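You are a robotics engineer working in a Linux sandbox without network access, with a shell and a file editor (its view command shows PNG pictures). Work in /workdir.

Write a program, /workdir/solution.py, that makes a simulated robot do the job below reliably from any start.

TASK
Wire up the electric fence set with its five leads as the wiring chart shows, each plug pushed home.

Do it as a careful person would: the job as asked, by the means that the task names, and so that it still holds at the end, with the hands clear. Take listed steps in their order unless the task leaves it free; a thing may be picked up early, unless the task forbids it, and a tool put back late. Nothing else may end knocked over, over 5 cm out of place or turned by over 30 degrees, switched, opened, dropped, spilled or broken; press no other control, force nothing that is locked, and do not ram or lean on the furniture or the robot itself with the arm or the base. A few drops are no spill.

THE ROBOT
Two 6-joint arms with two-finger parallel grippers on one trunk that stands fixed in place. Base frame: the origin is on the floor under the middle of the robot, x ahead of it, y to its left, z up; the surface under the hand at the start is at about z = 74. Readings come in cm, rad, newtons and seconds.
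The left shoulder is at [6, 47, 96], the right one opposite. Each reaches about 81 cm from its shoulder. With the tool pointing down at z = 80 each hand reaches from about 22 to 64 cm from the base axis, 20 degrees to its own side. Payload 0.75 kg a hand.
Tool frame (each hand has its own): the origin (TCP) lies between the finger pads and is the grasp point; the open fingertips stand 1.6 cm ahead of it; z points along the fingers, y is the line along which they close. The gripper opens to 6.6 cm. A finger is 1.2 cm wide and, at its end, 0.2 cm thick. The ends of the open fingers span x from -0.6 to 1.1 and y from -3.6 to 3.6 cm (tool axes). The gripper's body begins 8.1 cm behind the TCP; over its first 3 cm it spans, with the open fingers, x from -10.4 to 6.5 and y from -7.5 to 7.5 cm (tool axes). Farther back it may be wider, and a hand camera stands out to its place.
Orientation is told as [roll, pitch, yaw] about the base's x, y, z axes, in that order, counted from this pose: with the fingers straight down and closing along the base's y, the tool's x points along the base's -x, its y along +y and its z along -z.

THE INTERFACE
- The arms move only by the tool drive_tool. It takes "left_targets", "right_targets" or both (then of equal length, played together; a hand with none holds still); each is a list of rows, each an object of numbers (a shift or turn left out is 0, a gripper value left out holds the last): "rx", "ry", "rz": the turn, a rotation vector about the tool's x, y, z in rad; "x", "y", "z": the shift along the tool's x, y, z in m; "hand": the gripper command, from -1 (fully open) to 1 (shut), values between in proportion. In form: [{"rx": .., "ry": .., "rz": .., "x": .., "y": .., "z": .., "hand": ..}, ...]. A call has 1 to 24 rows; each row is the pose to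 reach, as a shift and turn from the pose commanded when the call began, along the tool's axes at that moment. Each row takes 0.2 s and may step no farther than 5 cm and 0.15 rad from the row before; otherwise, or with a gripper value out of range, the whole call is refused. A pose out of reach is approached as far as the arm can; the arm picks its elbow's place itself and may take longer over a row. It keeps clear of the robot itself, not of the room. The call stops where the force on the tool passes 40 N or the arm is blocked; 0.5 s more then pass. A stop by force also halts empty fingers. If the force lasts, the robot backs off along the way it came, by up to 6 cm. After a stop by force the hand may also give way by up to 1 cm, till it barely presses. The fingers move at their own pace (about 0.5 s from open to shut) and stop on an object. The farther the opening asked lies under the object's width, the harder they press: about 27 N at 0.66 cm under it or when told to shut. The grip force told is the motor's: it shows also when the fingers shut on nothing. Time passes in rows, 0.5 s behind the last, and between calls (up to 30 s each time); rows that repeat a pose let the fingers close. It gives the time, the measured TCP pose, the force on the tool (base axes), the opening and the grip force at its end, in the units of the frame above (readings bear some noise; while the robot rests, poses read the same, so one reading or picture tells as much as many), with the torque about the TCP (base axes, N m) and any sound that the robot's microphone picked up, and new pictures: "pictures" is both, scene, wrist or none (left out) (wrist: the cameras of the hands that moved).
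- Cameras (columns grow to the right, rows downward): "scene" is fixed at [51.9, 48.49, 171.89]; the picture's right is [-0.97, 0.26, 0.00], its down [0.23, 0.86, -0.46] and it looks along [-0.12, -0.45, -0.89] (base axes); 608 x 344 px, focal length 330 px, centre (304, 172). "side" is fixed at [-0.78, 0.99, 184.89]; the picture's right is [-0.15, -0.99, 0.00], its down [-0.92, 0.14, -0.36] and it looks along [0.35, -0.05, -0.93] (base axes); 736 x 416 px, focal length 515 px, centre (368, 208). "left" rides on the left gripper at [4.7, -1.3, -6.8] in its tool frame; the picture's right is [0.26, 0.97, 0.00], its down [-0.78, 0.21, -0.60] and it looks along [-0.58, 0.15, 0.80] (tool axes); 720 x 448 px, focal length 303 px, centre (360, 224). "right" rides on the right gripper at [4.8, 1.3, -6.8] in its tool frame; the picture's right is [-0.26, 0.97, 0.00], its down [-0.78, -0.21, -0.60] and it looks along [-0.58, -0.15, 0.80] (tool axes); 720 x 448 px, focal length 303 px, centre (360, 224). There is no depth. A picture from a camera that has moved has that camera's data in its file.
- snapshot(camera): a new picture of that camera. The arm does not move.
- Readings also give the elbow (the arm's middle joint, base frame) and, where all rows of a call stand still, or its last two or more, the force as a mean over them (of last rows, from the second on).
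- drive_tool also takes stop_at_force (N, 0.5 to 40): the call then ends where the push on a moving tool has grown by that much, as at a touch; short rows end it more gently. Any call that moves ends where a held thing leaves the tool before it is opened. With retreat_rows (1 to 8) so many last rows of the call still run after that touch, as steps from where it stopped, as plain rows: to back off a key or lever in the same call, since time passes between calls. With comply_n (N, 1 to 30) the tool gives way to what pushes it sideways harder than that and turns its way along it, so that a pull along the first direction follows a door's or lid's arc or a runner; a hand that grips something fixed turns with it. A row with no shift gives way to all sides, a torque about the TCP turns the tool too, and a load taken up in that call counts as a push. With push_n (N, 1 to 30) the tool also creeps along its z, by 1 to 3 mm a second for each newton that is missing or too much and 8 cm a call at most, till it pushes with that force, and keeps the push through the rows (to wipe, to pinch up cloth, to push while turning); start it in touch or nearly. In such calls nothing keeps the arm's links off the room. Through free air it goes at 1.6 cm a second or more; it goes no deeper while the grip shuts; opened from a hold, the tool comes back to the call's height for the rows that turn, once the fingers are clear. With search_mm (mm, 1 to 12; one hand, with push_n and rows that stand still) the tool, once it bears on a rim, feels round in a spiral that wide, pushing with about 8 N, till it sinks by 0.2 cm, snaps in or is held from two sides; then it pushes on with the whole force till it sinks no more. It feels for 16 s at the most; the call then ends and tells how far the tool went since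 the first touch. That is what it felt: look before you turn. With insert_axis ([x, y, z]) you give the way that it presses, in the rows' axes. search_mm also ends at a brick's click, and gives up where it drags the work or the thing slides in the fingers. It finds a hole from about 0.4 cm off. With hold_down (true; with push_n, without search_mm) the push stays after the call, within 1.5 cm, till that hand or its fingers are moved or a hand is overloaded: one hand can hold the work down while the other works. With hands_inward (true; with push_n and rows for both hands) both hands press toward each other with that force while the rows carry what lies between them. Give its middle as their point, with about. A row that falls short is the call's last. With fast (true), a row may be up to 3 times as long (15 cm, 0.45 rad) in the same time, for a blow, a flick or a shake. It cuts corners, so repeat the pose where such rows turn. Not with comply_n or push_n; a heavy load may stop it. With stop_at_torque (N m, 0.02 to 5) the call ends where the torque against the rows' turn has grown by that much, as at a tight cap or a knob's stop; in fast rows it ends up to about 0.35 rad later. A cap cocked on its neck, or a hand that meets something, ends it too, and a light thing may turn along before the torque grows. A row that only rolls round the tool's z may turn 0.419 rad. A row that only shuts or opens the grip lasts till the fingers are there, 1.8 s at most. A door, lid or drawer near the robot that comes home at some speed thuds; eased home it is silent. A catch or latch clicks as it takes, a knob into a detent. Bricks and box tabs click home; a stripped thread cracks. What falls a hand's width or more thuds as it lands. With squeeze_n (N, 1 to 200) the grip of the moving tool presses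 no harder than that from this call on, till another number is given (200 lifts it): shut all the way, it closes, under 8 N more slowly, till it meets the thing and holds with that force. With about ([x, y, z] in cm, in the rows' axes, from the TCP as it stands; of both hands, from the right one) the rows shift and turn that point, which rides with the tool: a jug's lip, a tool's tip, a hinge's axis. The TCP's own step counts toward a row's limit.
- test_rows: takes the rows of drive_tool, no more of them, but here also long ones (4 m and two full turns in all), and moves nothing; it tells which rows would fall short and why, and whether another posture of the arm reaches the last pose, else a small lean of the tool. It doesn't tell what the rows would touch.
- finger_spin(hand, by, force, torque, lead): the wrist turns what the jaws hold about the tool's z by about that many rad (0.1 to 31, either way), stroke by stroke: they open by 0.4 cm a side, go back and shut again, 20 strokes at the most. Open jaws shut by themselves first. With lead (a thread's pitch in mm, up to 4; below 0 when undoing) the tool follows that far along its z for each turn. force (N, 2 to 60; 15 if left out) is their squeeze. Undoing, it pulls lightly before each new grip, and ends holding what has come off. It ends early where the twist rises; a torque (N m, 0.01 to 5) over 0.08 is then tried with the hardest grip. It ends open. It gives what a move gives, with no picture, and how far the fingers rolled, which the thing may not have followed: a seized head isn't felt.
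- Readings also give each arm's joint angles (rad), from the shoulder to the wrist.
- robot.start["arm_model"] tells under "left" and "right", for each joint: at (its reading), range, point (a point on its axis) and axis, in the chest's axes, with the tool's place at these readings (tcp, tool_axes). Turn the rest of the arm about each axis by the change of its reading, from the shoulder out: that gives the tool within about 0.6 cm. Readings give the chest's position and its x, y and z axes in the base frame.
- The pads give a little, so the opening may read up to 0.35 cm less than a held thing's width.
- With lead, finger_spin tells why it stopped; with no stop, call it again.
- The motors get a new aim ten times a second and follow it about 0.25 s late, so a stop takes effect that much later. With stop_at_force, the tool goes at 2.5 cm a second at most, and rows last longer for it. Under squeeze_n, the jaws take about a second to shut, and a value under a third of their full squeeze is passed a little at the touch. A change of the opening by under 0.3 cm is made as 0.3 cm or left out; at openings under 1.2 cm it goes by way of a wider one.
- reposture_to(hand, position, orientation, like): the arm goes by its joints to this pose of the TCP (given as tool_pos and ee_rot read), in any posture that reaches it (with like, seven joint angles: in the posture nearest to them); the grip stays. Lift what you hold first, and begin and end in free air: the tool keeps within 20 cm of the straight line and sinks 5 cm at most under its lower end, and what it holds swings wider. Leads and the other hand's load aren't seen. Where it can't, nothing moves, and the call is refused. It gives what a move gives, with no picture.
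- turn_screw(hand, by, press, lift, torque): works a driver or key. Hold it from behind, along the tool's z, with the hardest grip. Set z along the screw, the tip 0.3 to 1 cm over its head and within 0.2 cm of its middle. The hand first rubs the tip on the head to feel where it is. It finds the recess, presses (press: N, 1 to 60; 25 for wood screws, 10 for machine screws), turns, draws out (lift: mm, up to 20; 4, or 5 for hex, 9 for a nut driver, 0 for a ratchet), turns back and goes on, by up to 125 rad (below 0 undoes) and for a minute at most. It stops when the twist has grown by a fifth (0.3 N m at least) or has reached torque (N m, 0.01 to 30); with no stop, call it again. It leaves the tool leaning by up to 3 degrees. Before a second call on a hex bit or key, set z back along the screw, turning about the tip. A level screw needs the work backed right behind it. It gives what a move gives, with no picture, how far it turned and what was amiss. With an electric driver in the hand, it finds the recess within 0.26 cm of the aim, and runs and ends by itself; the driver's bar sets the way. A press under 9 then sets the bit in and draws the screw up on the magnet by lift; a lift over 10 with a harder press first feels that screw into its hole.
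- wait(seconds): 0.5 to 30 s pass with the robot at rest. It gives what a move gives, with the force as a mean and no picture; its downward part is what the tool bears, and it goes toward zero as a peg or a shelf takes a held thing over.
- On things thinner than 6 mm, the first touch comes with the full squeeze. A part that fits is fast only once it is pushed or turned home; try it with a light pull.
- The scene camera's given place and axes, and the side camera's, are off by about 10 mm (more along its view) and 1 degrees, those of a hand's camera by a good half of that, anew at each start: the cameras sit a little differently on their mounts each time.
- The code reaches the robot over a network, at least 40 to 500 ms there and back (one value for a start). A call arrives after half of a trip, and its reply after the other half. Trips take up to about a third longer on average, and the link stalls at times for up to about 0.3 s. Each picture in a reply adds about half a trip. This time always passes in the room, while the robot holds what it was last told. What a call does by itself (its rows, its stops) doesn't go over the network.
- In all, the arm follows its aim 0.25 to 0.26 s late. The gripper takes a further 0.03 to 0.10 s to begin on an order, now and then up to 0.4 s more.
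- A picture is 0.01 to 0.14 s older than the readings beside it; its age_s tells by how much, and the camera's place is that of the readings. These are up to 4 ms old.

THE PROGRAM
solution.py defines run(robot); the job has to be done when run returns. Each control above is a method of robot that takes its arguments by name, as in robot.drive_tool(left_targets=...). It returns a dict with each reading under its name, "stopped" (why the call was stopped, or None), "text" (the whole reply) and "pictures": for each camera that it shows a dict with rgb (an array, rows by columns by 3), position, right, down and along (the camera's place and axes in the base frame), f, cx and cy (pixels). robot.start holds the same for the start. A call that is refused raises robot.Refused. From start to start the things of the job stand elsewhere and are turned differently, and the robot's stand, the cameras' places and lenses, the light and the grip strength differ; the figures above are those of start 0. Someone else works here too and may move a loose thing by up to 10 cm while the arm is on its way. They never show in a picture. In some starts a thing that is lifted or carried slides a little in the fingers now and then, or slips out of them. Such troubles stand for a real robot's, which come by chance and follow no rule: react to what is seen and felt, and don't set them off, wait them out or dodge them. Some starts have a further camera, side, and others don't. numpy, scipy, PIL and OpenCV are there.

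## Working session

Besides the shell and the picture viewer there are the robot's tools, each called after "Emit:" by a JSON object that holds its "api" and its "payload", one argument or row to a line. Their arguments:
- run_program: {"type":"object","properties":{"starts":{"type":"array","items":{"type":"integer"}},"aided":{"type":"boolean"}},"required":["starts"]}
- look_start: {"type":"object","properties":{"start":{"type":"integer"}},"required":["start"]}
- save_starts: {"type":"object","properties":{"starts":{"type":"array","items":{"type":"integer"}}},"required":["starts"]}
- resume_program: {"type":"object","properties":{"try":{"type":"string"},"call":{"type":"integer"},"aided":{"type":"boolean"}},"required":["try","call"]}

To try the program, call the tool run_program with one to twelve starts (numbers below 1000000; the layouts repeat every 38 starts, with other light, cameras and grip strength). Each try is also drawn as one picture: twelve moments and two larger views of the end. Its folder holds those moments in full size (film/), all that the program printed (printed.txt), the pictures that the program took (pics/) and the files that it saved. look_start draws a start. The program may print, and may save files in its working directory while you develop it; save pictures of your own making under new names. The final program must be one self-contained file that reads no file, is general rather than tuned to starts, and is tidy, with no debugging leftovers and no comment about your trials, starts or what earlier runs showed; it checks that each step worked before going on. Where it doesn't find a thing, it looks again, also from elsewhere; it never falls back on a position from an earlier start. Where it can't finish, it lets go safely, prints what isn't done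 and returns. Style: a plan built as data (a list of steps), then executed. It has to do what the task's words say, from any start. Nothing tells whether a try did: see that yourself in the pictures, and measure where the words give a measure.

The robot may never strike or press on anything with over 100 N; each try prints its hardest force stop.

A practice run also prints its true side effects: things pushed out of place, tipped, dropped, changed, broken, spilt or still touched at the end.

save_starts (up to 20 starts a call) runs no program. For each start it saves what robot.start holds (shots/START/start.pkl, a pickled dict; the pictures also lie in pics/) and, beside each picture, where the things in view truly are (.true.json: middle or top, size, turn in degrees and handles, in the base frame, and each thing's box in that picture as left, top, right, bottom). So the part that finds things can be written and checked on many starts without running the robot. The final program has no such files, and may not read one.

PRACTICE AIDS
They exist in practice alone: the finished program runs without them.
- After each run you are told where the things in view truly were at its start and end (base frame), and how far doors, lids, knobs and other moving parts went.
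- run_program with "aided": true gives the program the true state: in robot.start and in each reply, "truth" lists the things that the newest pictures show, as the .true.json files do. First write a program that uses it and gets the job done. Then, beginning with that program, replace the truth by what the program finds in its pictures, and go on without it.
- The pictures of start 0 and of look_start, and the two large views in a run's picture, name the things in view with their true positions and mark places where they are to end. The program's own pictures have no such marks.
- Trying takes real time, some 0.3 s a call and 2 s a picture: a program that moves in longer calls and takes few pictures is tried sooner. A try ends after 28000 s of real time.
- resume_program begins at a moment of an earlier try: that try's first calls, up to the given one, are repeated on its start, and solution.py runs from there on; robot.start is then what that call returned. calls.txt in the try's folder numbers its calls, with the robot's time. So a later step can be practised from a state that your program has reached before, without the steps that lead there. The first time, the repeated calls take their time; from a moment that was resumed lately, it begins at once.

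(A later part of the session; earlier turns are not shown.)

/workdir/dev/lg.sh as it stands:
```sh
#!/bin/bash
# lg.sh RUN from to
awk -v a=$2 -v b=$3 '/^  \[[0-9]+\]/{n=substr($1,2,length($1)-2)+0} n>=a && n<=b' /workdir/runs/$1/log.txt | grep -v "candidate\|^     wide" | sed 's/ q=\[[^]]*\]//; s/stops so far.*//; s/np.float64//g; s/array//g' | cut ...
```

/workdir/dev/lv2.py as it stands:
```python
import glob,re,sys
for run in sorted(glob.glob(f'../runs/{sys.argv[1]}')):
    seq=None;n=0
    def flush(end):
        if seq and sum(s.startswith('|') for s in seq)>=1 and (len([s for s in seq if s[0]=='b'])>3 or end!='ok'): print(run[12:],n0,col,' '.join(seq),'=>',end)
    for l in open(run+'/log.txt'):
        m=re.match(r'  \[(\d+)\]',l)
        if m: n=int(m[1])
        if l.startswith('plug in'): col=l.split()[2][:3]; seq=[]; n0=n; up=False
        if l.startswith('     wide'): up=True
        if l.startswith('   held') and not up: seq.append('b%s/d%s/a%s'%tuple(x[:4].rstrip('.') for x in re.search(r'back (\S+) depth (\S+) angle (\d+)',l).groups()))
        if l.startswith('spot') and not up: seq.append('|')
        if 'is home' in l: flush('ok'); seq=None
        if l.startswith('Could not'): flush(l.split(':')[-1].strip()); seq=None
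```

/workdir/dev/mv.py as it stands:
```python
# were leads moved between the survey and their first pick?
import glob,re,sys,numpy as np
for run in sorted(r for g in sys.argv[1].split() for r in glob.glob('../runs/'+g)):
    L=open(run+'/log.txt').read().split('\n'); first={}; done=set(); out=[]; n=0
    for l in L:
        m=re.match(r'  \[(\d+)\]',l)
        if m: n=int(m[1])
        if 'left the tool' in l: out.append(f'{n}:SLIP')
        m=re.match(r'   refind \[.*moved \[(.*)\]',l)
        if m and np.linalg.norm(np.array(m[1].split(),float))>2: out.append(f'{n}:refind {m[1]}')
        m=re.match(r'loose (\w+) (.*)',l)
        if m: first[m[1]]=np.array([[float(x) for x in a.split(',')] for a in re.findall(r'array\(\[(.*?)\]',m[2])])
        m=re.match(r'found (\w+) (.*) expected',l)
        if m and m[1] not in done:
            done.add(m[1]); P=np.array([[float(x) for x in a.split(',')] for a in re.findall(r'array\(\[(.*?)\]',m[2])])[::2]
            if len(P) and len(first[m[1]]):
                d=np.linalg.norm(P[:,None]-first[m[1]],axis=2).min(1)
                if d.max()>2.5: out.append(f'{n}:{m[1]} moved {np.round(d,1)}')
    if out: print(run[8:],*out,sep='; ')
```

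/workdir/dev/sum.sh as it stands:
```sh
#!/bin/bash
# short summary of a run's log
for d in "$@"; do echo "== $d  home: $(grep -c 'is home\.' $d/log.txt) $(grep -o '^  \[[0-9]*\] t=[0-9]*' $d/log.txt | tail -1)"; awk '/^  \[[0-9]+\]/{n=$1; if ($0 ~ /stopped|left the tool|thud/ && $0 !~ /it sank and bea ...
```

Emit:
{"api": "run_program", "payload": {
  "starts": [114,117,118,120,123,126,128,129,134,136,137,144],
  "aided": true
}}

```text
start 114: the program ran to its end; ended at 1047 s after 640 calls; force stops 0; side effects: none; picture: runs/052_start114/film.png
truly, at the start (base frame, cm): yellow lead middle [39.0, 19.0, 74.3]; yellow jack plug middle [41.3, 36.5, 74.7], turned 172.0 degrees; yellow jack plug middle [36.7, 1.5, 74.7], turned 172.0 degrees; blue lead middle [43.2, 21.0, 74.3]; blue jack plug middle [45.6, 38.7, 74.7], turned 174.0 degrees; blue jack plug middle [42.0, 3.4, 74.7], turned 174.0 degrees; black lead middle [29.2, -7.1, 74.3]; black jack plug middle [29.1, 7.1, 74.7], turned -180.0 degrees; black jack plug middle [29.3, -21.3, 74.7], turned -180.0 degrees; red lead middle [25.7, -21.3, 74.3]; red jack plug middle [22.8, -3.8, 74.7], turned -171.0 degrees; red jack plug middle [28.6, -38.7, 74.7], turned -171.0 degrees; green lead middle [42.4, -37.1, 74.3]; green jack plug middle [42.1, -19.4, 74.7], turned -179.0 degrees; green jack plug middle [42.7, -54.8, 74.7], turned -179.0 degrees; wiring chart middle [75.1, -20.2, 87.4], turned -91.0 degrees
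truly, at the end (base frame, cm): yellow lead middle [49.8, 17.3, 88.4]; yellow jack plug middle [50.0, 27.5, 80.5], turned -22.0 degrees; yellow jack plug middle [50.0, 6.2, 80.5], turned 95.0 degrees; blue lead middle [51.0, 8.4, 89.6]; blue jack plug middle [50.0, 17.0, 80.5], turned -83.0 degrees; blue jack plug middle [50.0, 1.0, 80.5], turned -9.0 degrees; black lead middle [51.7, -8.6, 88.5]; black jack plug middle [50.0, -4.2, 80.5], turned -79.0 degrees; black jack plug middle [50.0, -13.3, 80.5], turned 93.0 degrees; red lead middle [50.5, -27.0, 89.2]; red jack plug middle [50.0, -20.0, 80.5], turned -32.0 degrees; red jack plug middle [50.0, -36.5, 80.5], turned 76.0 degrees; green lead middle [52.4, -33.4, 86.0]; green jack plug middle [50.0, -25.7, 80.5], turned -27.0 degrees; green jack plug middle [50.0, -42.5, 80.5], turned 81.0 degrees

start 117: the program ran to its end; ended at 1167 s after 728 calls; force stops 0; side effects: none; picture: runs/052_start117/film.png
truly, at the start (base frame, cm): yellow lead middle [38.8, 17.5, 74.3]; yellow jack plug middle [40.5, 35.1, 74.7], turned 174.0 degrees; yellow jack plug middle [37.1, -0.1, 74.7], turned 174.0 degrees; blue lead middle [22.7, 7.0, 74.3]; blue jack plug middle [23.0, 24.7, 74.7], turned 179.0 degrees; blue jack plug middle [22.5, -10.7, 74.7], turned 179.0 degrees; black lead middle [28.0, -18.4, 74.3]; black jack plug middle [29.6, -4.2, 74.7], turned 174.0 degrees; black jack plug middle [26.5, -32.5, 74.7], turned 174.0 degrees; red lead middle [32.7, -25.1, 74.3]; red jack plug middle [33.6, -7.4, 74.7], turned 177.0 degrees; red jack plug middle [31.9, -42.8, 74.7], turned 177.0 degrees; green lead middle [38.4, -34.5, 74.3]; green jack plug middle [36.2, -17.0, 74.7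], turned -173.0 degrees; green jack plug middle [40.7, -52.1, 74.7], turned -173.0 degrees
truly, at the end (base frame, cm): yellow lead middle [51.0, 17.4, 88.2]; yellow jack plug middle [50.0, 27.5, 80.5], turned -39.0 degrees; yellow jack plug middle [50.0, 6.2, 80.5], turned 99.0 degrees; blue lead middle [49.1, 8.7, 89.7]; blue jack plug middle [50.0, 17.0, 80.5], turned -82.0 degrees; blue jack plug middle [50.0, 1.0, 80.5], turned -10.0 degrees; black lead middle [51.0, -7.3, 87.3]; black jack plug middle [50.0, -4.2, 80.5], turned 9.0 degrees; black jack plug middle [50.0, -13.3, 80.5], turned 77.0 degrees; red lead middle [51.0, -29.0, 89.7]; red jack plug middle [50.0, -20.0, 80.5], turned -82.0 degrees; red jack plug middle [50.0, -36.5, 80.5], turned 24.0 degrees; green lead middle [50.9, -34.7, 89.6]; green jack plug middle [50.0, -25.7, 80.5], turned -97.0 degrees

start 118: the program ran to its end; ended at 1183 s after 755 calls; force stops 0; side effects: none; picture: runs/052_start118/film.png
truly, at the start (base frame, cm): yellow lead middle [40.5, 18.0, 74.3]; yellow jack plug middle [41.6, 35.7, 74.7], turned 176.0 degrees; yellow jack plug middle [39.4, 0.3, 74.7], turned 176.0 degrees; blue lead middle [35.9, 13.5, 74.3]; blue jack plug middle [36.4, 31.2, 74.7], turned 178.0 degrees; blue jack plug middle [35.4, -4.2, 74.7], turned 178.0 degrees; black lead middle [30.3, -21.5, 74.3]; black jack plug middle [28.1, -7.6, 74.7], turned -178.0 degrees; black jack plug middle [35.4, -34.6, 74.7], turned -154.0 degrees; red lead middle [32.7, -37.7, 74.3]; red jack plug middle [32.9, -20.0, 74.7], turned 180.0 degrees; red jack plug middle [32.6, -55.4, 74.7], turned 179.0 degrees; green lead middle [40.0, -33.7, 74.3]; green jack plug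 middle [39.1, -16.1, 74.7], turned -177.0 degrees; green jack plug middle [41.0, -51.4, 74.7], turned -177.0 degrees
truly, at the end (base frame, cm): yellow lead middle [50.5, 17.4, 88.2]; yellow jack plug middle [50.0, 27.5, 80.5], turned -38.0 degrees; yellow jack plug middle [50.0, 6.2, 80.5], turned 97.0 degrees; blue lead middle [50.2, 10.4, 89.2]; blue jack plug middle [50.0, 17.0, 80.5], turned -21.0 degrees; blue jack plug middle [50.0, 1.0, 80.5], turned 83.0 degrees; black lead middle [50.5, -7.3, 87.5]; black jack plug middle [50.0, -4.2, 80.5], turned -28.0 degrees; black jack plug middle [50.0, -13.3, 80.5], turned 83.0 degrees; red lead middle [51.2, -28.7, 89.7]; red jack plug middle [50.0, -20.0, 80.5], turned -83.0 degrees; red jack plug middle [50.0, -36.5, 80.5], turned 22.0 degrees; green lead middle [51.0, -34.8, 89.6]; green jack plug middle [50.0, -25.7, 80.5], turned -94.0 degrees; green jack plug middle [50.0, -42.5, 80.5], turned 50.0 degrees

start 120: the program ran to its end; ended at 1248 s after 688 calls; force stops 0; side effects: none; picture: runs/052_start120/film.png
truly, at the start (base frame, cm): yellow lead middle [41.4, 7.6, 74.3]; yellow jack plug middle [42.8, 25.2, 74.7], turned 175.0 degrees; yellow jack plug middle [40.1, -10.1, 74.7], turned 175.0 degrees; blue lead middle [35.2, 8.4, 74.3]; blue jack plug middle [34.8, 26.1, 74.7], turned -179.0 degrees; blue jack plug middle [35.7, -9.3, 74.7], turned -179.0 degrees; black lead middle [28.9, -26.8, 74.3]; black jack plug middle [30.5, -12.7, 74.7], turned 174.0 degrees; black jack plug middle [27.4, -40.9, 74.7], turned 174.0 degrees; red lead middle [34.7, -45.7, 74.4]; red jack plug middle [34.8, -27.9, 74.7], turned 178.0 degrees; red jack plug middle [34.9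, -63.4, 74.7], turned -180.0 degrees; green lead middle [36.1, -42.2, 74.3]; green jack plug middle [41.0, -25.6, 74.7], turned 172.0 degrees; green jack plug middle [29.4, -58.4, 74.7], turned 161.0 degrees
truly, at the end (base frame, cm): yellow lead middle [50.5, 7.3, 88.0]; yellow jack plug middle [50.0, 17.5, 80.5], turned -22.0 degrees; yellow jack plug middle [50.0, -3.8, 80.5], turned 87.0 degrees; blue lead middle [50.8, -1.9, 89.7]; blue jack plug middle [50.0, 7.0, 80.5], turned -84.0 degrees; blue jack plug middle [50.0, -9.0, 80.5], turned 45.0 degrees; black lead middle [52.1, -18.4, 88.2]; black jack plug middle [50.0, -14.2, 80.5], turned -80.0 degrees; black jack plug middle [50.0, -23.3, 80.5], turned 102.0 degrees; red lead middle [52.4, -39.3, 88.9]; red jack plug middle [50.0, -30.0, 80.5], turned -75.0 degrees; red jack plug middle [50.0, -46.5, 80.5], turned 102.0 degrees; green lead middle [50.9, -42.7, 89.1]; green jack plug middle [50.0, -35.7, 80.5], turned -57.0 degrees; green jack plug middle [50.0, -52.5, 80.5], turned 107.0 degrees

start 123: the program ran to its end; ended at 1385 s after 699 calls; force stops 0; side effects: none; picture: runs/052_start123/film.png
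truly, at the start (base frame, cm): yellow lead middle [38.6, 15.8, 74.3]; yellow jack plug middle [39.2, 33.5, 74.7], turned 178.0 degrees; yellow jack plug middle [38.0, -1.8, 74.7], turned 178.0 degrees; blue lead middle [28.8, 9.3, 74.4]; blue jack plug middle [32.7, 26.4, 74.7], turned 165.0 degrees; blue jack plug middle [23.3, -7.7, 74.7], turned 165.0 degrees; black lead middle [26.1, -5.4, 74.3]; black jack plug middle [26.9, 8.8, 74.7], turned 176.0 degrees; black jack plug middle [25.2, -19.5, 74.7], turned 176.0 degrees; red lead middle [36.2, -39.8, 74.3]; red jack plug middle [32.7, -22.5, 74.7], turned -169.0 degrees; red jack plug middle [39.7, -57.2, 74.7], turned -169.0 degrees; green lead middle [39.0, -30.5, 74.3]; green jack plug middle [39.0, -12.8, 74.7], turned -180.0 degrees; green jack plug middle [39.0, -48.2, 74.7], turned -180.0 degrees; wiring chart middle [72.4, -10.8, 87.4], turned -86.0 degrees
truly, at the end (base frame, cm): yellow lead middle [50.2, 17.4, 88.3]; yellow jack plug middle [50.0, 27.5, 80.5], turned -22.0 degrees; yellow jack plug middle [50.0, 6.2, 80.5], turned 95.0 degrees; blue lead middle [48.7, 9.0, 89.7]; blue jack plug middle [50.0, 17.0, 80.5], turned -73.0 degrees; blue jack plug middle [50.0, 1.0, 80.5], turned -9.0 degrees; black lead middle [51.7, -8.6, 88.5]; black jack plug middle [50.0, -4.2, 80.5], turned -78.0 degrees; black jack plug middle [50.0, -13.3, 80.5], turned 96.0 degrees; red lead middle [50.6, -29.6, 84.1]; red jack plug middle [50.0, -20.0, 80.5], turned -84.0 degrees; red jack plug middle [50.0, -36.5, 80.5], turned 7.0 degrees; green lead middle [50.3, -33.0, 89.1]; green jack plug middle [50.0, -25.7, 80.5], turned -10.0 degrees; green jack plug middle [50.0, -42.5, 80.5], turned 74.0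 degrees

start 126: the program ran to its end; ended at 1018 s after 647 calls; force stops 0; side effects: none; picture: runs/052_start126/film.png
truly, at the start (base frame, cm): yellow lead middle [39.1, 17.0, 74.3]; yellow jack plug middle [38.2, 34.7, 74.7], turned -177.0 degrees; yellow jack plug middle [40.1, -0.6, 74.7], turned -177.0 degrees; blue lead middle [32.2, 13.1, 74.3]; blue jack plug middle [32.1, 30.7, 74.7], turned -180.0 degrees; blue jack plug middle [32.2, -4.6, 74.7], turned -180.0 degrees; black lead middle [24.6, -12.0, 74.3]; black jack plug middle [27.2, 2.0, 74.7], turned 170.0 degrees; black jack plug middle [22.1, -25.9, 74.7], turned 170.0 degrees; red lead middle [37.0, -39.3, 74.7]; red jack plug middle [36.8, -21.5, 74.7], turned -175.0 degrees; red jack plug middle [39.7, -56.8, 74.7], turned -175.0 degrees; green lead middle [38.5, -28.7, 74.3]; green jack plug middle [40.6, -11.1, 74.7], turned 173.0 degrees; green jack plug middle [36.4, -46.3, 74.7], turned 173.0 degrees
truly, at the end (base frame, cm): yellow lead middle [50.1, 17.5, 87.9]; yellow jack plug middle [50.0, 27.5, 80.5], turned -24.0 degrees; yellow jack plug middle [50.0, 6.2, 80.5], turned 92.0 degrees; blue lead middle [50.8, 10.4, 89.1]; blue jack plug middle [50.0, 17.0, 80.5], turned -34.0 degrees; blue jack plug middle [50.0, 1.0, 80.5], turned 84.0 degrees; black lead middle [52.1, -8.5, 88.2]; black jack plug middle [50.0, -4.2, 80.5], turned -86.0 degrees; black jack plug middle [50.0, -13.3, 80.5], turned 112.0 degrees; red lead middle [46.7, -28.9, 87.9]; red jack plug middle [50.0, -20.0, 80.5], turned -80.0 degrees; red jack plug middle [50.0, -36.5, 80.5], turned -175.0 degrees; green lead middle [50.5, -32.7, 89.0]; green jack plug middle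 [50.0, -25.7, 80.5], turned -31.0 degrees; green jack plug middle [50.0, -42.5, 80.5], turned 88.0 degrees

start 128: the program ran to its end; ended at 1238 s after 728 calls; force stops 0; side effects: none; picture: runs/052_start128/film.png
truly, at the start (base frame, cm): yellow lead middle [38.4, 13.2, 74.3]; yellow jack plug middle [38.3, 31.0, 74.7], turned -180.0 degrees; yellow jack plug middle [38.5, -4.4, 74.7], turned -180.0 degrees; blue lead middle [23.4, 14.0, 74.3]; blue jack plug middle [23.8, 31.6, 74.7], turned 179.0 degrees; blue jack plug middle [22.9, -3.7, 74.7], turned 179.0 degrees; black lead middle [25.2, -3.0, 74.3]; black jack plug middle [25.2, 11.2, 74.7], turned -180.0 degrees; black jack plug middle [25.3, -17.2, 74.7], turned -180.0 degrees; red lead middle [34.1, -24.1, 74.3]; red jack plug middle [33.8, -6.3, 74.7], turned -177.0 degrees; red jack plug middle [35.6, -41.7, 74.7], turned -177.0 degrees; green lead middle [35.0, -33.4, 74.3]; green jack plug middle [35.2, -15.7, 74.7], turned 179.0 degrees; green jack plug middle [34.7, -51.1, 74.7], turned 179.0 degrees
truly, at the end (base frame, cm): yellow lead middle [50.2, 17.4, 88.3]; yellow jack plug middle [50.0, 6.2, 80.5], turned 95.0 degrees; blue lead middle [48.8, 5.7, 83.5]; blue jack plug middle [50.0, 17.0, 80.5], turned -59.0 degrees; blue jack plug middle [50.0, 1.0, 80.5], turned -16.0 degrees; black lead middle [49.3, -5.4, 83.9]; black jack plug middle [50.0, -13.3, 80.5], turned -50.0 degrees; black jack plug middle [50.0, -4.2, 80.5], turned -31.0 degrees; red lead middle [51.4, -27.4, 89.2]; red jack plug middle [50.0, -20.0, 80.5], turned 22.0 degrees; red jack plug middle [50.0, -36.5, 80.5], turned 74.0 degrees; green lead middle [51.8, -33.3,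 87.6]; green jack plug middle [50.0, -25.7, 80.5], turned -85.0 degrees

start 129: the program ran to its end; ended at 1118 s after 677 calls; force stops 0; side effects: none; picture: runs/052_start129/film.png
truly, at the start (base frame, cm): yellow lead middle [37.2, 18.7, 74.3]; yellow jack plug middle [37.5, 36.4, 74.7], turned 179.0 degrees; yellow jack plug middle [36.9, 1.0, 74.7], turned 179.0 degrees; blue lead middle [25.1, 13.9, 74.3]; blue jack plug middle [26.6, 31.5, 74.7], turned 175.0 degrees; blue jack plug middle [23.5, -3.8, 74.7], turned 176.0 degrees; black lead middle [23.6, -6.8, 74.3]; black jack plug middle [22.5, 7.3, 74.7], turned -173.0 degrees; black jack plug middle [24.1, -21.0, 74.7], turned -178.0 degrees; red lead middle [29.0, -25.8, 74.3]; red jack plug middle [32.2, -8.4, 74.7], turned 170.0 degrees; red jack plug middle [25.9, -43.2, 74.7], turned 170.0 degrees; green lead middle [36.9, -28.7, 74.3]; green jack plug middle [38.7, -11.1, 74.7], turned 174.0 degrees; green jack plug middle [35.1, -46.3, 74.7], turned 174.0 degrees
truly, at the end (base frame, cm): yellow lead middle [51.1, 16.7, 88.6]; yellow jack plug middle [50.0, 27.5, 80.5], turned -93.0 degrees; yellow jack plug middle [50.0, 6.2, 80.5], turned 32.0 degrees; blue lead middle [50.4, 7.1, 86.3]; blue jack plug middle [50.0, 17.0, 80.5], turned -73.0 degrees; blue jack plug middle [50.0, 1.0, 80.5], turned -10.0 degrees; black lead middle [51.6, -8.6, 88.5]; black jack plug middle [50.0, -4.2, 80.5], turned -82.0 degrees; black jack plug middle [50.0, -13.3, 80.5], turned 78.0 degrees; red lead middle [49.9, -27.0, 89.2]; red jack plug middle [50.0, -20.0, 80.5], turned -26.0 degrees; red jack plug middle [50.0, -36.5, 80.5], turned 72.0 degrees; green lead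 middle [51.3, -34.5, 89.6]; green jack plug middle [50.0, -25.7, 80.5], turned -92.0 degrees; green jack plug middle [50.0, -42.5, 80.5], turned 41.0 degrees

start 134: the program ran to its end; ended at 1233 s after 649 calls; force stops 0; side effects: none; picture: runs/052_start134/film.png
truly, at the start (base frame, cm): yellow lead middle [40.1, 11.0, 74.3]; yellow jack plug middle [38.6, 28.7, 74.7], turned -175.0 degrees; yellow jack plug middle [41.7, -6.6, 74.7], turned -175.0 degrees; blue lead middle [29.4, 12.6, 74.3]; blue jack plug middle [25.9, 29.8, 74.7], turned -171.0 degrees; blue jack plug middle [31.4, -5.1, 74.7], turned -171.0 degrees; black lead middle [28.7, -6.8, 74.3]; black jack plug middle [28.8, 7.4, 74.7], turned 180.0 degrees; black jack plug middle [28.7, -21.0, 74.7], turned 180.0 degrees; red lead middle [30.9, -37.4, 74.3]; red jack plug middle [33.4, -19.9, 74.7], turned 172.0 degrees; red jack plug middle [28.6, -54.9, 74.7], turned 172.0 degrees; green lead middle [38.3, -32.7, 74.3]; green jack plug middle [40.5, -15.1, 74.7], turned 173.0 degrees; green jack plug middle [36.2, -50.2, 74.7], turned 173.0 degrees
truly, at the end (base frame, cm): yellow lead middle [48.6, 13.0, 85.4]; yellow jack plug middle [50.0, 22.5, 80.5], turned -37.0 degrees; yellow jack plug middle [50.0, 1.2, 80.5], turned 98.0 degrees; blue lead middle [48.4, 4.0, 89.7]; blue jack plug middle [50.0, 12.0, 80.5], turned -86.0 degrees; blue jack plug middle [50.0, -4.0, 80.5], turned 11.0 degrees; black lead middle [51.6, -12.3, 87.2]; black jack plug middle [50.0, -9.2, 80.5], turned -26.0 degrees; black jack plug middle [50.0, -18.3, 80.5], turned 81.0 degrees; red lead middle [52.5, -34.1, 89.0]; red jack plug middle [50.0, -25.0, 80.5], turned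 -85.0 degrees; red jack plug middle [50.0, -41.5, 80.5], turned 17.0 degrees; green lead middle [51.7, -37.5, 88.6]; green jack plug middle [50.0, -30.7, 80.5], turned -54.0 degrees; green jack plug middle [50.0, -47.5, 80.5], turned 116.0 degrees

start 136: the program ran to its end; ended at 1089 s after 629 calls; force stops 0; side effects: none; picture: runs/052_start136/film.png
truly, at the start (base frame, cm): yellow lead middle [38.7, 14.4, 74.3]; yellow jack plug middle [38.7, 32.1, 74.7], turned 180.0 degrees; yellow jack plug middle [38.7, -3.3, 74.7], turned 180.0 degrees; blue lead middle [31.4, 17.1, 74.3]; blue jack plug middle [27.7, 34.4, 74.7], turned -168.0 degrees; blue jack plug middle [35.1, -0.3, 74.7], turned -168.0 degrees; black lead middle [25.5, -7.3, 74.3]; black jack plug middle [27.1, 6.8, 74.7], turned 173.0 degrees; black jack plug middle [23.9, -21.4, 74.7], turned 173.0 degrees; red lead middle [41.2, -37.6, 74.4]; red jack plug middle [34.7, -21.4, 74.7], turned -151.0 degrees; red jack plug middle [43.5, -55.2, 74.7], turned -180.0 degrees; green lead middle [38.9, -33.7, 74.3]; green jack plug middle [39.8, -16.3, 74.7], turned -178.0 degrees; green jack plug middle [37.1, -51.1, 74.7], turned 176.0 degrees; wiring chart middle [71.8, -11.2, 87.4], turned -92.0 degrees
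truly, at the end (base frame, cm): yellow lead middle [50.4, 17.4, 88.3]; yellow jack plug middle [50.0, 27.5, 80.5], turned -22.0 degrees; yellow jack plug middle [50.0, 6.2, 80.5], turned 96.0 degrees; blue lead middle [50.2, 10.5, 89.1]; blue jack plug middle [50.0, 17.0, 80.5], turned -26.0 degrees; blue jack plug middle [50.0, 1.0, 80.5], turned 77.0 degrees; black lead middle [51.4, -8.5, 88.6]; black jack plug middle [50.0, -4.2, 80.5], turned -80.0 degrees; black jack plug middle [50.0, -13.3, 80.5], turned 114.0 degrees; red lead middle [51.2, -29.1, 89.4]; red jack plug middle [50.0, -20.0, 80.5], turned -85.0 degrees; red jack plug middle [50.0, -36.5, 80.5], turned 67.0 degrees; green lead middle [49.8, -33.0, 89.2]; green jack plug middle [50.0, -25.7, 80.5], turned -28.0 degrees; green jack plug middle [50.0, -42.5, 80.5], turned 76.0 degrees

start 137: the program ran to its end; ended at 1339 s after 686 calls; force stops 0; side effects: none; picture: runs/052_start137/film.png
truly, at the start (base frame, cm): yellow lead middle [40.4, 15.4, 74.3]; yellow jack plug middle [42.2, 33.1, 74.7], turned 174.0 degrees; yellow jack plug middle [38.6, -2.2, 74.7], turned 174.0 degrees; blue lead middle [29.5, 12.9, 74.3]; blue jack plug middle [25.3, 30.1, 74.7], turned -166.0 degrees; blue jack plug middle [33.8, -4.3, 74.7], turned -166.0 degrees; black lead middle [26.0, -13.3, 74.3]; black jack plug middle [27.8, 0.8, 74.7], turned 173.0 degrees; black jack plug middle [24.2, -27.3, 74.7], turned 173.0 degrees; red lead middle [31.6, -34.5, 74.3]; red jack plug middle [32.2, -16.8, 74.7], turned 178.0 degrees; red jack plug middle [30.9, -52.2, 74.7], turned 178.0 degrees; green lead middle [42.9, -37.8, 74.3]; green jack plug middle [41.4, -19.9, 74.7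], turned -172.0 degrees; green jack plug middle [46.3, -55.0, 74.7], turned -172.0 degrees
truly, at the end (base frame, cm): yellow lead middle [46.0, 16.9, 85.7]; yellow jack plug middle [50.0, 27.5, 80.5], turned -39.0 degrees; yellow jack plug middle [50.0, 6.2, 80.5], turned 99.0 degrees; blue lead middle [50.4, 7.6, 85.5]; blue jack plug middle [50.0, 1.0, 80.5], turned 3.0 degrees; black lead middle [52.1, -8.3, 88.1]; black jack plug middle [50.0, -4.2, 80.5], turned -84.0 degrees; black jack plug middle [50.0, -13.3, 80.5], turned 126.0 degrees; red lead middle [52.3, -29.5, 86.6]; red jack plug middle [50.0, -20.0, 80.5], turned -85.0 degrees; red jack plug middle [50.0, -36.5, 80.5], turned 14.0 degrees; green lead middle [52.3, -32.8, 88.8]; green jack plug middle [50.0, -25.7, 80.5], turned 7.0 degrees; green jack plug middle [50.0, -42.5, 80.5], turned 77.0 degrees

start 144: the program ran to its end; ended at 1169 s after 679 calls; force stops 0; side effects: none; picture: runs/052_start144/film.png
truly, at the start (base frame, cm): yellow lead middle [39.6, 18.1, 74.3]; yellow jack plug middle [39.0, 35.8, 74.7], turned -178.0 degrees; yellow jack plug middle [40.1, 0.5, 74.7], turned -178.0 degrees; blue lead middle [30.0, 14.8, 74.3]; blue jack plug middle [29.5, 32.5, 74.7], turned -179.0 degrees; blue jack plug middle [30.4, -2.9, 74.7], turned -179.0 degrees; black lead middle [28.6, -3.3, 74.3]; black jack plug middle [28.0, 10.9, 74.7], turned -178.0 degrees; black jack plug middle [29.1, -17.5, 74.7], turned -178.0 degrees; red lead middle [35.3, -31.7, 74.3]; red jack plug middle [35.2, -14.0, 74.7], turned -180.0 degrees; red jack plug middle [35.5, -49.4, 74.7], turned -180.0 degrees; green lead middle [39.3, -28.7, 74.3]; green jack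 plug middle [40.1, -11.0, 74.7], turned 177.0 degrees; green jack plug middle [38.6, -46.4, 74.7], turned 177.0 degrees; wiring chart middle [73.5, -3.7, 87.4], turned -83.0 degrees
truly, at the end (base frame, cm): yellow lead middle [50.3, 17.4, 88.1]; yellow jack plug middle [50.0, 27.5, 80.5], turned -23.0 degrees; yellow jack plug middle [50.0, 6.2, 80.5], turned 96.0 degrees; blue lead middle [48.7, 7.8, 89.2]; blue jack plug middle [50.0, 17.0, 80.5], turned 90.0 degrees; blue jack plug middle [50.0, 1.0, 80.5], turned -129.0 degrees; black lead middle [51.9, -8.5, 88.3]; black jack plug middle [50.0, -4.2, 80.5], turned -87.0 degrees; black jack plug middle [50.0, -13.3, 80.5], turned 112.0 degrees; red lead middle [52.0, -29.5, 85.4]; red jack plug middle [50.0, -20.0, 80.5], turned -82.0 degrees; red jack plug middle [50.0, -36.5, 80.5], turned 33.0 degrees; green lead middle [51.3, -32.9, 89.0]; green jack plug middle [50.0, -25.7, 80.5], turned -26.0 degrees; green jack plug middle [50.0, -42.5, 80.5], turned 74.0 degrees
```

```bash
cd /workdir && cp -r src src_052 && bash dev/sum.sh runs/052_* | cut -c1-250; cd dev; python mv.py '052_*'; for s in 117 128 137; do echo $s; grep -A1 "^   gap" ../runs/052_start$s/log.txt | grep truth | cut -c1-140; done
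```

```text
== runs/052_start114  home: 10   [640] t=1047
== runs/052_start117  home: 10   [728] t=1167
[249]  green lead's second end: the green plug does not sit well in the fingers.
[297] green TESTE TERRA gap 0.25 0.65 1
[435] red TESTE CERCA gap 0.36 0.68 1
[539]  black lead's second end: the black plug does not sit well in the fingers.
== runs/052_start118  home: 10   [755] t=1183
[238]  green lead's second end: the green plug does not sit well in the fingers.
[546]  black lead's second end: the black plug does not sit well in the fingers.
[737] red TESTE CERCA gap 0.35 0.69 1
== runs/052_start120  home: 10   [688] t=1248
[116]  yellow lead's second end: the yellow plug does not sit well in the fingers.
[406]  red lead's second end: the red plug does not sit well in the fingers.
== runs/052_start123  home: 10   [699] t=1384
[162] green ELETRIFICADOR TERRA gap 0.94 0.88 0
== runs/052_start126  home: 10   [647] t=1018
== runs/052_start128  home: 10   [728] t=1238
[663]  black lead's second end: the black plug lies out of the gripper's way.
== runs/052_start129  home: 10   [677] t=1118
[527] blue REGULADOR BAT gap 0.33 0.76 1
== runs/052_start134  home: 10   [649] t=1233
[514] stopped in row 15 (left hand): the arm was blocked; the commanded pose is now the measured one stops so far: 1
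[517]  blue lead's first end: the left arm stopped: stopped in row 15 (left hand): the arm was blocked; the commanded pose is now the measur
== runs/052_start136  home: 10   [629] t=1089
[118]  red lead's second end: the red plug does not sit well in the fingers.
== runs/052_start137  home: 10   [686] t=1338
[286] yellow PAINEL SOL gap 0.27 0.78 1
[421] red TESTE CERCA gap 0.40 0.65 1
[445] stopped in row 17 (left hand): the arm was blocked; the commanded pose is now the measured one stops so far: 1
[448]  blue lead's first end: the left arm stopped: stopped in row 17 (left hand): the arm was blocked; the commanded pose is now the measur
[564] blue REGULADOR BAT gap 0.18 0.75 1
== runs/052_start144  home: 10   [679] t=1169
[119]  yellow lead's second end: the yellow plug does not sit well in the fingers.
052_start126; 285:red moved [7.4 5.9]
052_start128; 584:black moved [10.6]
052_start144; 550:blue moved [ 8.9 13.4]
117
   truth [('yel', [50.0, 6.2, 80.5], 99.0, 0)]
   truth [('yel', [50.0, 27.5, 80.5], -39.0, 0)]
   truth [('gre', [50.0, -25.7, 80.5], -97.0, 0)]
   truth [('gre', [50.0, -42.5, 80.5], 42.0, 0)]
   truth [('gre', [50.0, -42.5, 80.5], 42.0, 0)]
   truth [('red', [50.0, -20.0, 80.5], -82.0, 0)]
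   truth [('red', [50.0, -36.5, 80.5], 25.0, 0)]
   truth [('red', [50.0, -36.5, 80.5], 24.0, 0)]
   truth [('bla', [50.0, -13.3, 80.5], 77.0, 0)]
   truth [('bla', [50.0, -4.2, 80.5], 9.0, 0)]
   truth [('blu', [50.0, 17.0, 80.5], -82.0, 1)]
   truth [('blu', [50.0, 1.0, 80.5], -10.0, 0)]
128
   truth [('yel', [50.0, 6.2, 80.5], 95.0, 1)]
   truth [('yel', [50.0, 27.5, 80.5], -21.0, 1)]
   truth [('red', [50.0, -36.5, 80.5], 74.0, 0)]
   truth [('red', [50.0, -20.0, 80.5], 22.0, 1)]
   truth [('gre', [50.0, -25.7, 80.5], -85.0, 0)]
   truth [('gre', [50.0, -42.5, 80.5], 43.0, 0)]
   truth [('blu', [50.0, 17.0, 80.5], -58.0, 1)]
   truth [('yel', [50.0, 6.2, 80.5], 95.0, 0), ('blu', [50.0, 1.0, 80.5], -16.0, 0)]
   truth [('bla', [50.0, -4.2, 80.5], -31.0, 1)]
   truth [('bla', [50.0, -13.3, 80.5], -50.0, 0)]
137
   truth [('gre', [50.0, -42.5, 80.5], 77.0, 0)]
   truth [('gre', [50.0, -25.7, 80.5], 7.0, 0)]
   truth [('yel', [50.0, 6.2, 80.5], 99.0, 0)]
   truth [('yel', [50.0, 27.5, 80.5], -37.0, 0)]
   truth [('yel', [50.0, 27.5, 80.5], -38.0, 0)]
   truth [('red', [50.0, -20.0, 80.5], -85.0, 0)]
   truth [('red', [50.0, -36.5, 80.5], 14.0, 1)]
   truth [('red', [50.0, -36.5, 80.5], 14.0, 0)]
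   truth [('blu', [50.0, 17.0, 80.5], -76.0, 0)]
   truth [('yel', [50.0, 6.2, 80.5], 99.0, 0), ('blu', [50.0, 1.0, 80.5], 2.0, 0)]
   truth [('blu', [50.0, 1.0, 80.5], 3.0, 0)]
   truth [('bla', [50.0, -4.2, 80.5], -84.0, 0)]
   truth [('bla', [50.0, -13.3, 80.5], 126.0, 0)]
```

```bash
cd /workdir && bash dev/lg.sh runs/052_start134 505 521 260 | grep -v candidate; echo; bash dev/lg.sh runs/052_start137 436 452 260 | grep -v candidate; cd dev; python lv2.py '052_*'
```

```text
start117 215 gre b1.61/d0.99/a101 | b1.74/d0.76/a69 b2.18/d1.79/a53 => the green plug does not sit well in the fingers.
start117 506 bla b2.07/d0.93/a60 | b2.10/d0.91/a60 b2.27/d2.19/a60 => the black plug does not sit well in the fingers.
start118 205 gre b1.51/d1.02/a100 | b1.55/d0.94/a69 b2.40/d1.45/a42 => the green plug does not sit well in the fingers.
start118 508 bla b1.63/d1.14/a87 | b1.75/d0.96/a71 b2.75/d0.87/a45 => the black plug does not sit well in the fingers.
start120 83 yel b1.27/d1.76/a83 | b1.07/d2.18/a51 b0.62/d1.75/a53 => the yellow plug does not sit well in the fingers.
start120 375 red b1.75/d0.82/a111 | b1.73/d0.78/a67 b3.49/d0.33/a30 => the red plug does not sit well in the fingers.
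start136 88 red b1.49/d1.49/a111 | b1.65/d1.21/a71 b2.10/d1.51/a52 => the red plug does not sit well in the fingers.
start144 86 yel b1.33/d1.61/a84 | b1.42/d1.68/a51 b2.01/d1.74/a52 => the yellow plug does not sit well in the fingers.awk: fatal: cannot open file `/workdir/runs/runs/052_start134/log.txt' for reading: No such file or directory
awk: fatal: cannot open file `/workdir/runs/runs/052_start137/log.txt' for reading: No such file or directory
```

```bash
cd /workdir && bash dev/lg.sh 052_start134 500 521 260 | grep -v candidate; echo; bash dev/lg.sh 052_start137 432 452 260 | grep -v candidate
```

```text
  [500] t=947 r n=7 p=[49.56 -9.49 82.21] e=[1.03 1.   3.75] F=[ 0 -2 20] w=1.25   
     push 12 off [ 1.02 -0.45 11.72] rot [-0.26  0.12  0.31]
  [501] t=950 r n=7 p=[49.56 -9.5  82.21] e=[1.13 1.25 4.24] F=[ 2  2 22] w=1.25   
     push 14 off [ 1.03 -0.52 11.73] rot [-0.49  0.14  0.36]
  [502] t=952 r n=7 p=[49.55 -9.51 82.19] e=[1.25 1.28 4.58] F=[ 3  4 22] w=1.25   
     push 16 off [ 0.95 -0.61 11.55] rot [-0.42  0.14  0.23]
  [503] t=954 r n=7 p=[49.53 -9.5  82.1 ] e=[1.35 1.29 4.83] F=[ 1  0 24] w=1.25   
     push 18 off [ 0.73 -0.6  10.63] rot [-0.43 -0.04  0.23]
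   pushed front over hole [ 0.73 -0.5  -2.3 ] snap True fingers 0.36 Fz 24.4
  [504] t=955 r n=2 p=[49.53 -9.47 82.1 ] e=[-0.    0.03 -0.  ] F=[-3  0  4] w=1.25   
  [505] t=957 r n=3 p=[49.5  -9.45 82.05] e=[-0.03  0.05 -0.05] F=[0 1 0] w=2.57   
  [506] t=958 r n=3 p=[48.1  -9.65 82.93] e=[ 0.08 -0.21 -1.11] F=[ 3  5 -4] w=2.57   
  [507] t=959 r n=1 p=[48.07 -9.68 82.94] e=[ 0.09 -0.06 -0.77] F=[ 4  5 -3] w=2.57 PIC  
   gap -0.00 support 0.80 snap 1 hole [50.04 -9.46 80.41]
   truth [('bla', [50.0, -9.2, 80.5], -26.0, 0)]
The black plug in REGULADOR CARGA is home.
  [508] t=962 r n=4 p=[43.56 -9.59 85.05] e=[ 0.18  0.14 -0.66] F=[ 2  5 -4] w=2.57   
  [509] t=966 r n=17 p=[ 33.8  -50.13 103.95] e=[-0.14 -0.11 -0.81] F=[ 0  0 -3] w=2.57   
  [510] t=969 l n=11 p=[ 25.06  13.27 104.15] e=[0.11 0.57 0.07] F=[-4  6 -3] w=2.57   
  [511] t=970 l n=3 p=[ 25.1   13.11 104.19] e=[0.08 0.12 0.52] F=[-2  4 -2] w=1.25 PIC  
found blue [(([26.16, 28.53, 74.45]), ([-0.12,  0.99, -0.02]), (1.01)), (([31.44, -4.73, 74.6 ]), ([ 0.12, -0.99,  0.04]), (0.94))] expected [([26.11, 28.55, 74.48]), ([31.29, -4.54, 74.6 ])]
   truth [('blu', [26.0, 29.8, 74.7], -171.0, 90), ('blu', [31.5, -5.3, 74.7], -175.0, 90)]
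plug in blue REGULADOR BAT left [31.44 -4.73 74.6 ]
  [512] t=976 l n=8 p=[37.86  2.13 85.16] e=[-0.21 -0.18  0.55] F=[-7  6  2] w=1.25   
  [513] t=978 l n=3 p=[37.95  2.02 85.22] e=[-0.08 -0.12  0.82] F=[-6  5  1] w=1.25 PIC  
   size up [31.36 -4.71 74.58] [ 0.1  -0.99 -0.  ] -> [ 0.12 -0.99  0.04] planes 0.82
   sized [31.39 -4.65 74.69] [ 0.12 -0.99  0.03] 0.62
   truth [('blu', [26.0, 29.8, 74.7], -171.0, 90), ('blu', [31.5, -5.3, 74.7], -175.0, 90)]
grasp [60. -5.] cost 1.3
  [514] t=983 l n=19 p=[36.18 -0.32 82.59] e=[4.84 1.61 1.78] F=[ 5 -2  0] w=2.77 PIC stopped in row 15 (left hand): the arm was blocked; the commanded pose is now the measured one 
  [515] t=984 l n=1 p=[36.26 -0.29 82.63] e=[0.08 0.03 0.04] F=[ 5 -3  0] w=2.77   
  [516] t=986 l n=3 p=[36.28 -0.3  82.65] e=[0.1  0.02 0.06] F=[ 6 -3  0] w=2.77   
  [517] t=988 l n=6 p=[36.39  3.07 89.94] e=[-0.4  -0.13 -1.4 ] F=[ 5 -6 -3] w=2.77   
Could not plug in the blue lead's first end: the left arm stopped: stopped in row 15 (left hand): the arm was blocked; the commanded pose is now the measured one.
  [518] t=991 l n=13 p=[ 25.09  12.68 104.92] e=[ 0.11 -0.26 -0.59] F=[ 0  0 -2] w=2.77   
  [519] t=993 l n=3 p=[ 25.08  12.72 105.08] e=[ 0.09 -0.02 -0.79] F=[ 0  0 -3] w=1.25 PIC  
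found blue [(([26.19, 28.54, 74.49]), ([-0.12,  0.99, -0.02]), (0.99)), (([31.47, -4.73, 74.6 ]), ([ 0.12, -0.99,  0.04]), (0.93))] expected [([26.16, 28.53, 74.45]), ([31.44, -4.73, 74.6 ])]
   truth [('blu', [26.0, 29.8, 74.7], -171.0, 90), ('blu', [31.5, -5.3, 74.7], -175.0, 90)]
plug in blue BATERIA 12 V left [26.19 28.54 74.49]
  [520] t=999 l n=9 p=[34.88 30.75 85.35] e=[-0.2  -0.27  0.21] F=[-6  2  1] w=1.25   
  [521] t=1000 l n=3 p=[34.96 30.78 85.23] e=[0.04 0.   0.33] F=[-6  2  1] w=1.25 PIC  
   size up [26.11 28.54 74.74] [-0.17  0.98 -0.03] -> [-0.13  0.99  0.04] planes 0.76
   sized [26.08 28.52 74.69] [-0.13  0.99  0.04] 0.67
   truth [('blu', [26.0, 29.8, 74.7], -171.0, 90), ('blu', [31.5, -5.3, 74.7], -175.0, 90)]
grasp [55.  5.] cost 1.1

  [432] t=827 r n=7 p=[ 49.42 -36.37  83.21] e=[1.25 0.49 2.78] F=[ 2  0 20] w=1.26   
     push 16 off [ 0.86 -0.59 17.42] rot [0.21 0.11 0.19]
  [433] t=830 r n=7 p=[ 49.43 -36.35  83.14] e=[1.38 0.54 2.95] F=[ 3  2 20] w=1.26   
     push 18 off [ 1.03 -0.3  16.7 ] rot [-0.05  0.15  0.1 ]
  [434] t=832 r n=7 p=[ 49.43 -36.33  83.06] e=[1.49 0.53 3.16] F=[ 0  0 24] w=1.26   
     push 20 off [ 0.98 -0.09 15.86] rot [-0.05 -0.03 -0.03]
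   pushed front over hole [ 0.98 -0.08  2.94] snap True fingers 1.33 Fz 23.6
  [435] t=833 r n=1 p=[ 49.4  -36.31  83.06] e=[-0.03  0.02  0.  ] F=[2 1 0] w=1.26   
  [436] t=835 r n=3 p=[ 49.4  -36.34  83.09] e=[-0.04 -0.01  0.03] F=[2 1 0] w=2.56   
  [437] t=836 r n=3 p=[ 47.98 -36.08  84.61] e=[-0.09 -0.1  -0.48] F=[ 4  1 -4] w=2.56   
  [438] t=837 r n=1 p=[ 47.95 -36.09  84.62] e=[ 0.1  -0.05 -0.54] F=[ 4  1 -5] w=2.56 PIC  
   gap -0.01 support 0.75 snap 1 hole [ 50.11 -36.51  80.2 ]
   truth [('red', [50.0, -36.5, 80.5], 14.0, 0)]
The red plug in TESTE CERCA is home.
  [439] t=840 r n=4 p=[ 44.14 -35.03  87.52] e=[ 0.29  0.1  -0.5 ] F=[ 5  1 -3] w=2.56   
  [440] t=844 r n=17 p=[ 33.9  -49.87 104.15] e=[-0.04  0.14 -0.61] F=[ 2  0 -3] w=2.56   
  [441] t=847 l n=11 p=[ 25.5   14.23 104.31] e=[-0.22  0.47  0.2 ] F=[-3  4 -3] w=2.56   
  [442] t=849 l n=3 p=[ 25.5   14.1  104.26] e=[0.02 0.16 0.42] F=[-2  5 -3] w=1.26 PIC  
found blue [(([25.39, 29.25, 74.55]), ([-0.23,  0.97, -0.03]), (0.99)), (([33.61, -3.38, 74.44]), ([ 0.25, -0.97,  0.04]), (0.9))] expected [([33.53, -3.08, 74.47]), ([25.4 , 29.18, 74.65])]
   truth [('blu', [25.3, 30.1, 74.7], -166.0, 90), ('blu', [33.8, -4.3, 74.7], -166.0, 90)]
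plug in blue REGULADOR BAT left [33.61 -3.38 74.44]
  [443] t=854 l n=9 p=[39.71  5.62 83.49] e=[-0.29 -0.02  0.41] F=[-6  4  2] w=1.26   
  [444] t=856 l n=3 p=[39.82  5.56 83.53] e=[-0.06 -0.1   0.79] F=[-4  2  2] w=1.26 PIC  
   size up [33.58 -3.05 74.89] [ 0.24 -0.97 -0.01] -> [ 0.26 -0.97  0.02] planes 0.76
   sized [33.49 -3.18 74.69] [ 0.25 -0.97  0.02] 0.63
   truth [('blu', [33.8, -4.3, 74.7], -166.0, 90)]
grasp [60. -5.] cost 1.5
  [445] t=862 l n=21 p=[38.39  2.55 82.66] e=[5.68 2.64 3.8 ] F=[ 5  0 -1] w=2.77 PIC stopped in row 17 (left hand): the arm was blocked; the commanded pose is now the measured one 
  [446] t=863 l n=1 p=[38.37  2.53 82.69] e=[-0.02 -0.02  0.04] F=[5 0 0] w=2.77   
  [447] t=864 l n=3 p=[38.39  2.52 82.7 ] e=[-0.   -0.03  0.05] F=[ 5 -1 -1] w=2.77   
  [448] t=866 l n=6 p=[38.02  5.43 90.17] e=[-0.39 -0.47 -1.31] F=[ 6 -5 -2] w=2.77   
Could not plug in the blue lead's first end: the left arm stopped: stopped in row 17 (left hand): the arm was blocked; the commanded pose is now the measured one.
  [449] t=870 l n=14 p=[ 25.75  13.98 104.86] e=[ 0.06 -0.   -0.6 ] F=[ 1  0 -3] w=2.77   
  [450] t=872 l n=3 p=[ 25.75  13.98 104.95] e=[ 0.1  -0.04 -0.86] F=[ 0 -1 -2] w=1.26 PIC  
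found blue [(([25.39, 29.21, 74.61]), ([-0.23,  0.97, -0.07]), (0.96)), (([33.55, -3.37, 74.55]), ([ 0.25, -0.97, -0.  ]), (0.89))] expected [([25.39, 29.25, 74.55]), ([33.61, -3.38, 74.44])]
   truth [('blu', [25.3, 30.1, 74.7], -166.0, 90), ('blu', [33.8, -4.3, 74.7], -166.0, 90)]
plug in blue BATERIA 12 V left [25.39 29.21 74.61]
  [451] t=878 l n=10 p=[34.21 33.62 85.06] e=[-0.05 -0.29  0.5 ] F=[-4  1  2] w=1.26   
  [452] t=879 l n=3 p=[34.27 33.66 85.  ] e=[-0.1   0.03  0.46] F=[-4  0  2] w=1.26 PIC  
   size up [25.53 29.27 74.69] [-0.26  0.97 -0.02] -> [-0.24  0.97 -0.  ] planes 0.73
   sized [25.52 29.28 74.69] [-0.24  0.97 -0.  ] 0.69
   truth [('blu', [25.3, 30.1, 74.7], -166.0, 90), ('blu', [33.8, -4.3, 74.7], -166.0, 90)]
grasp [55.  5.] cost 1.2
```

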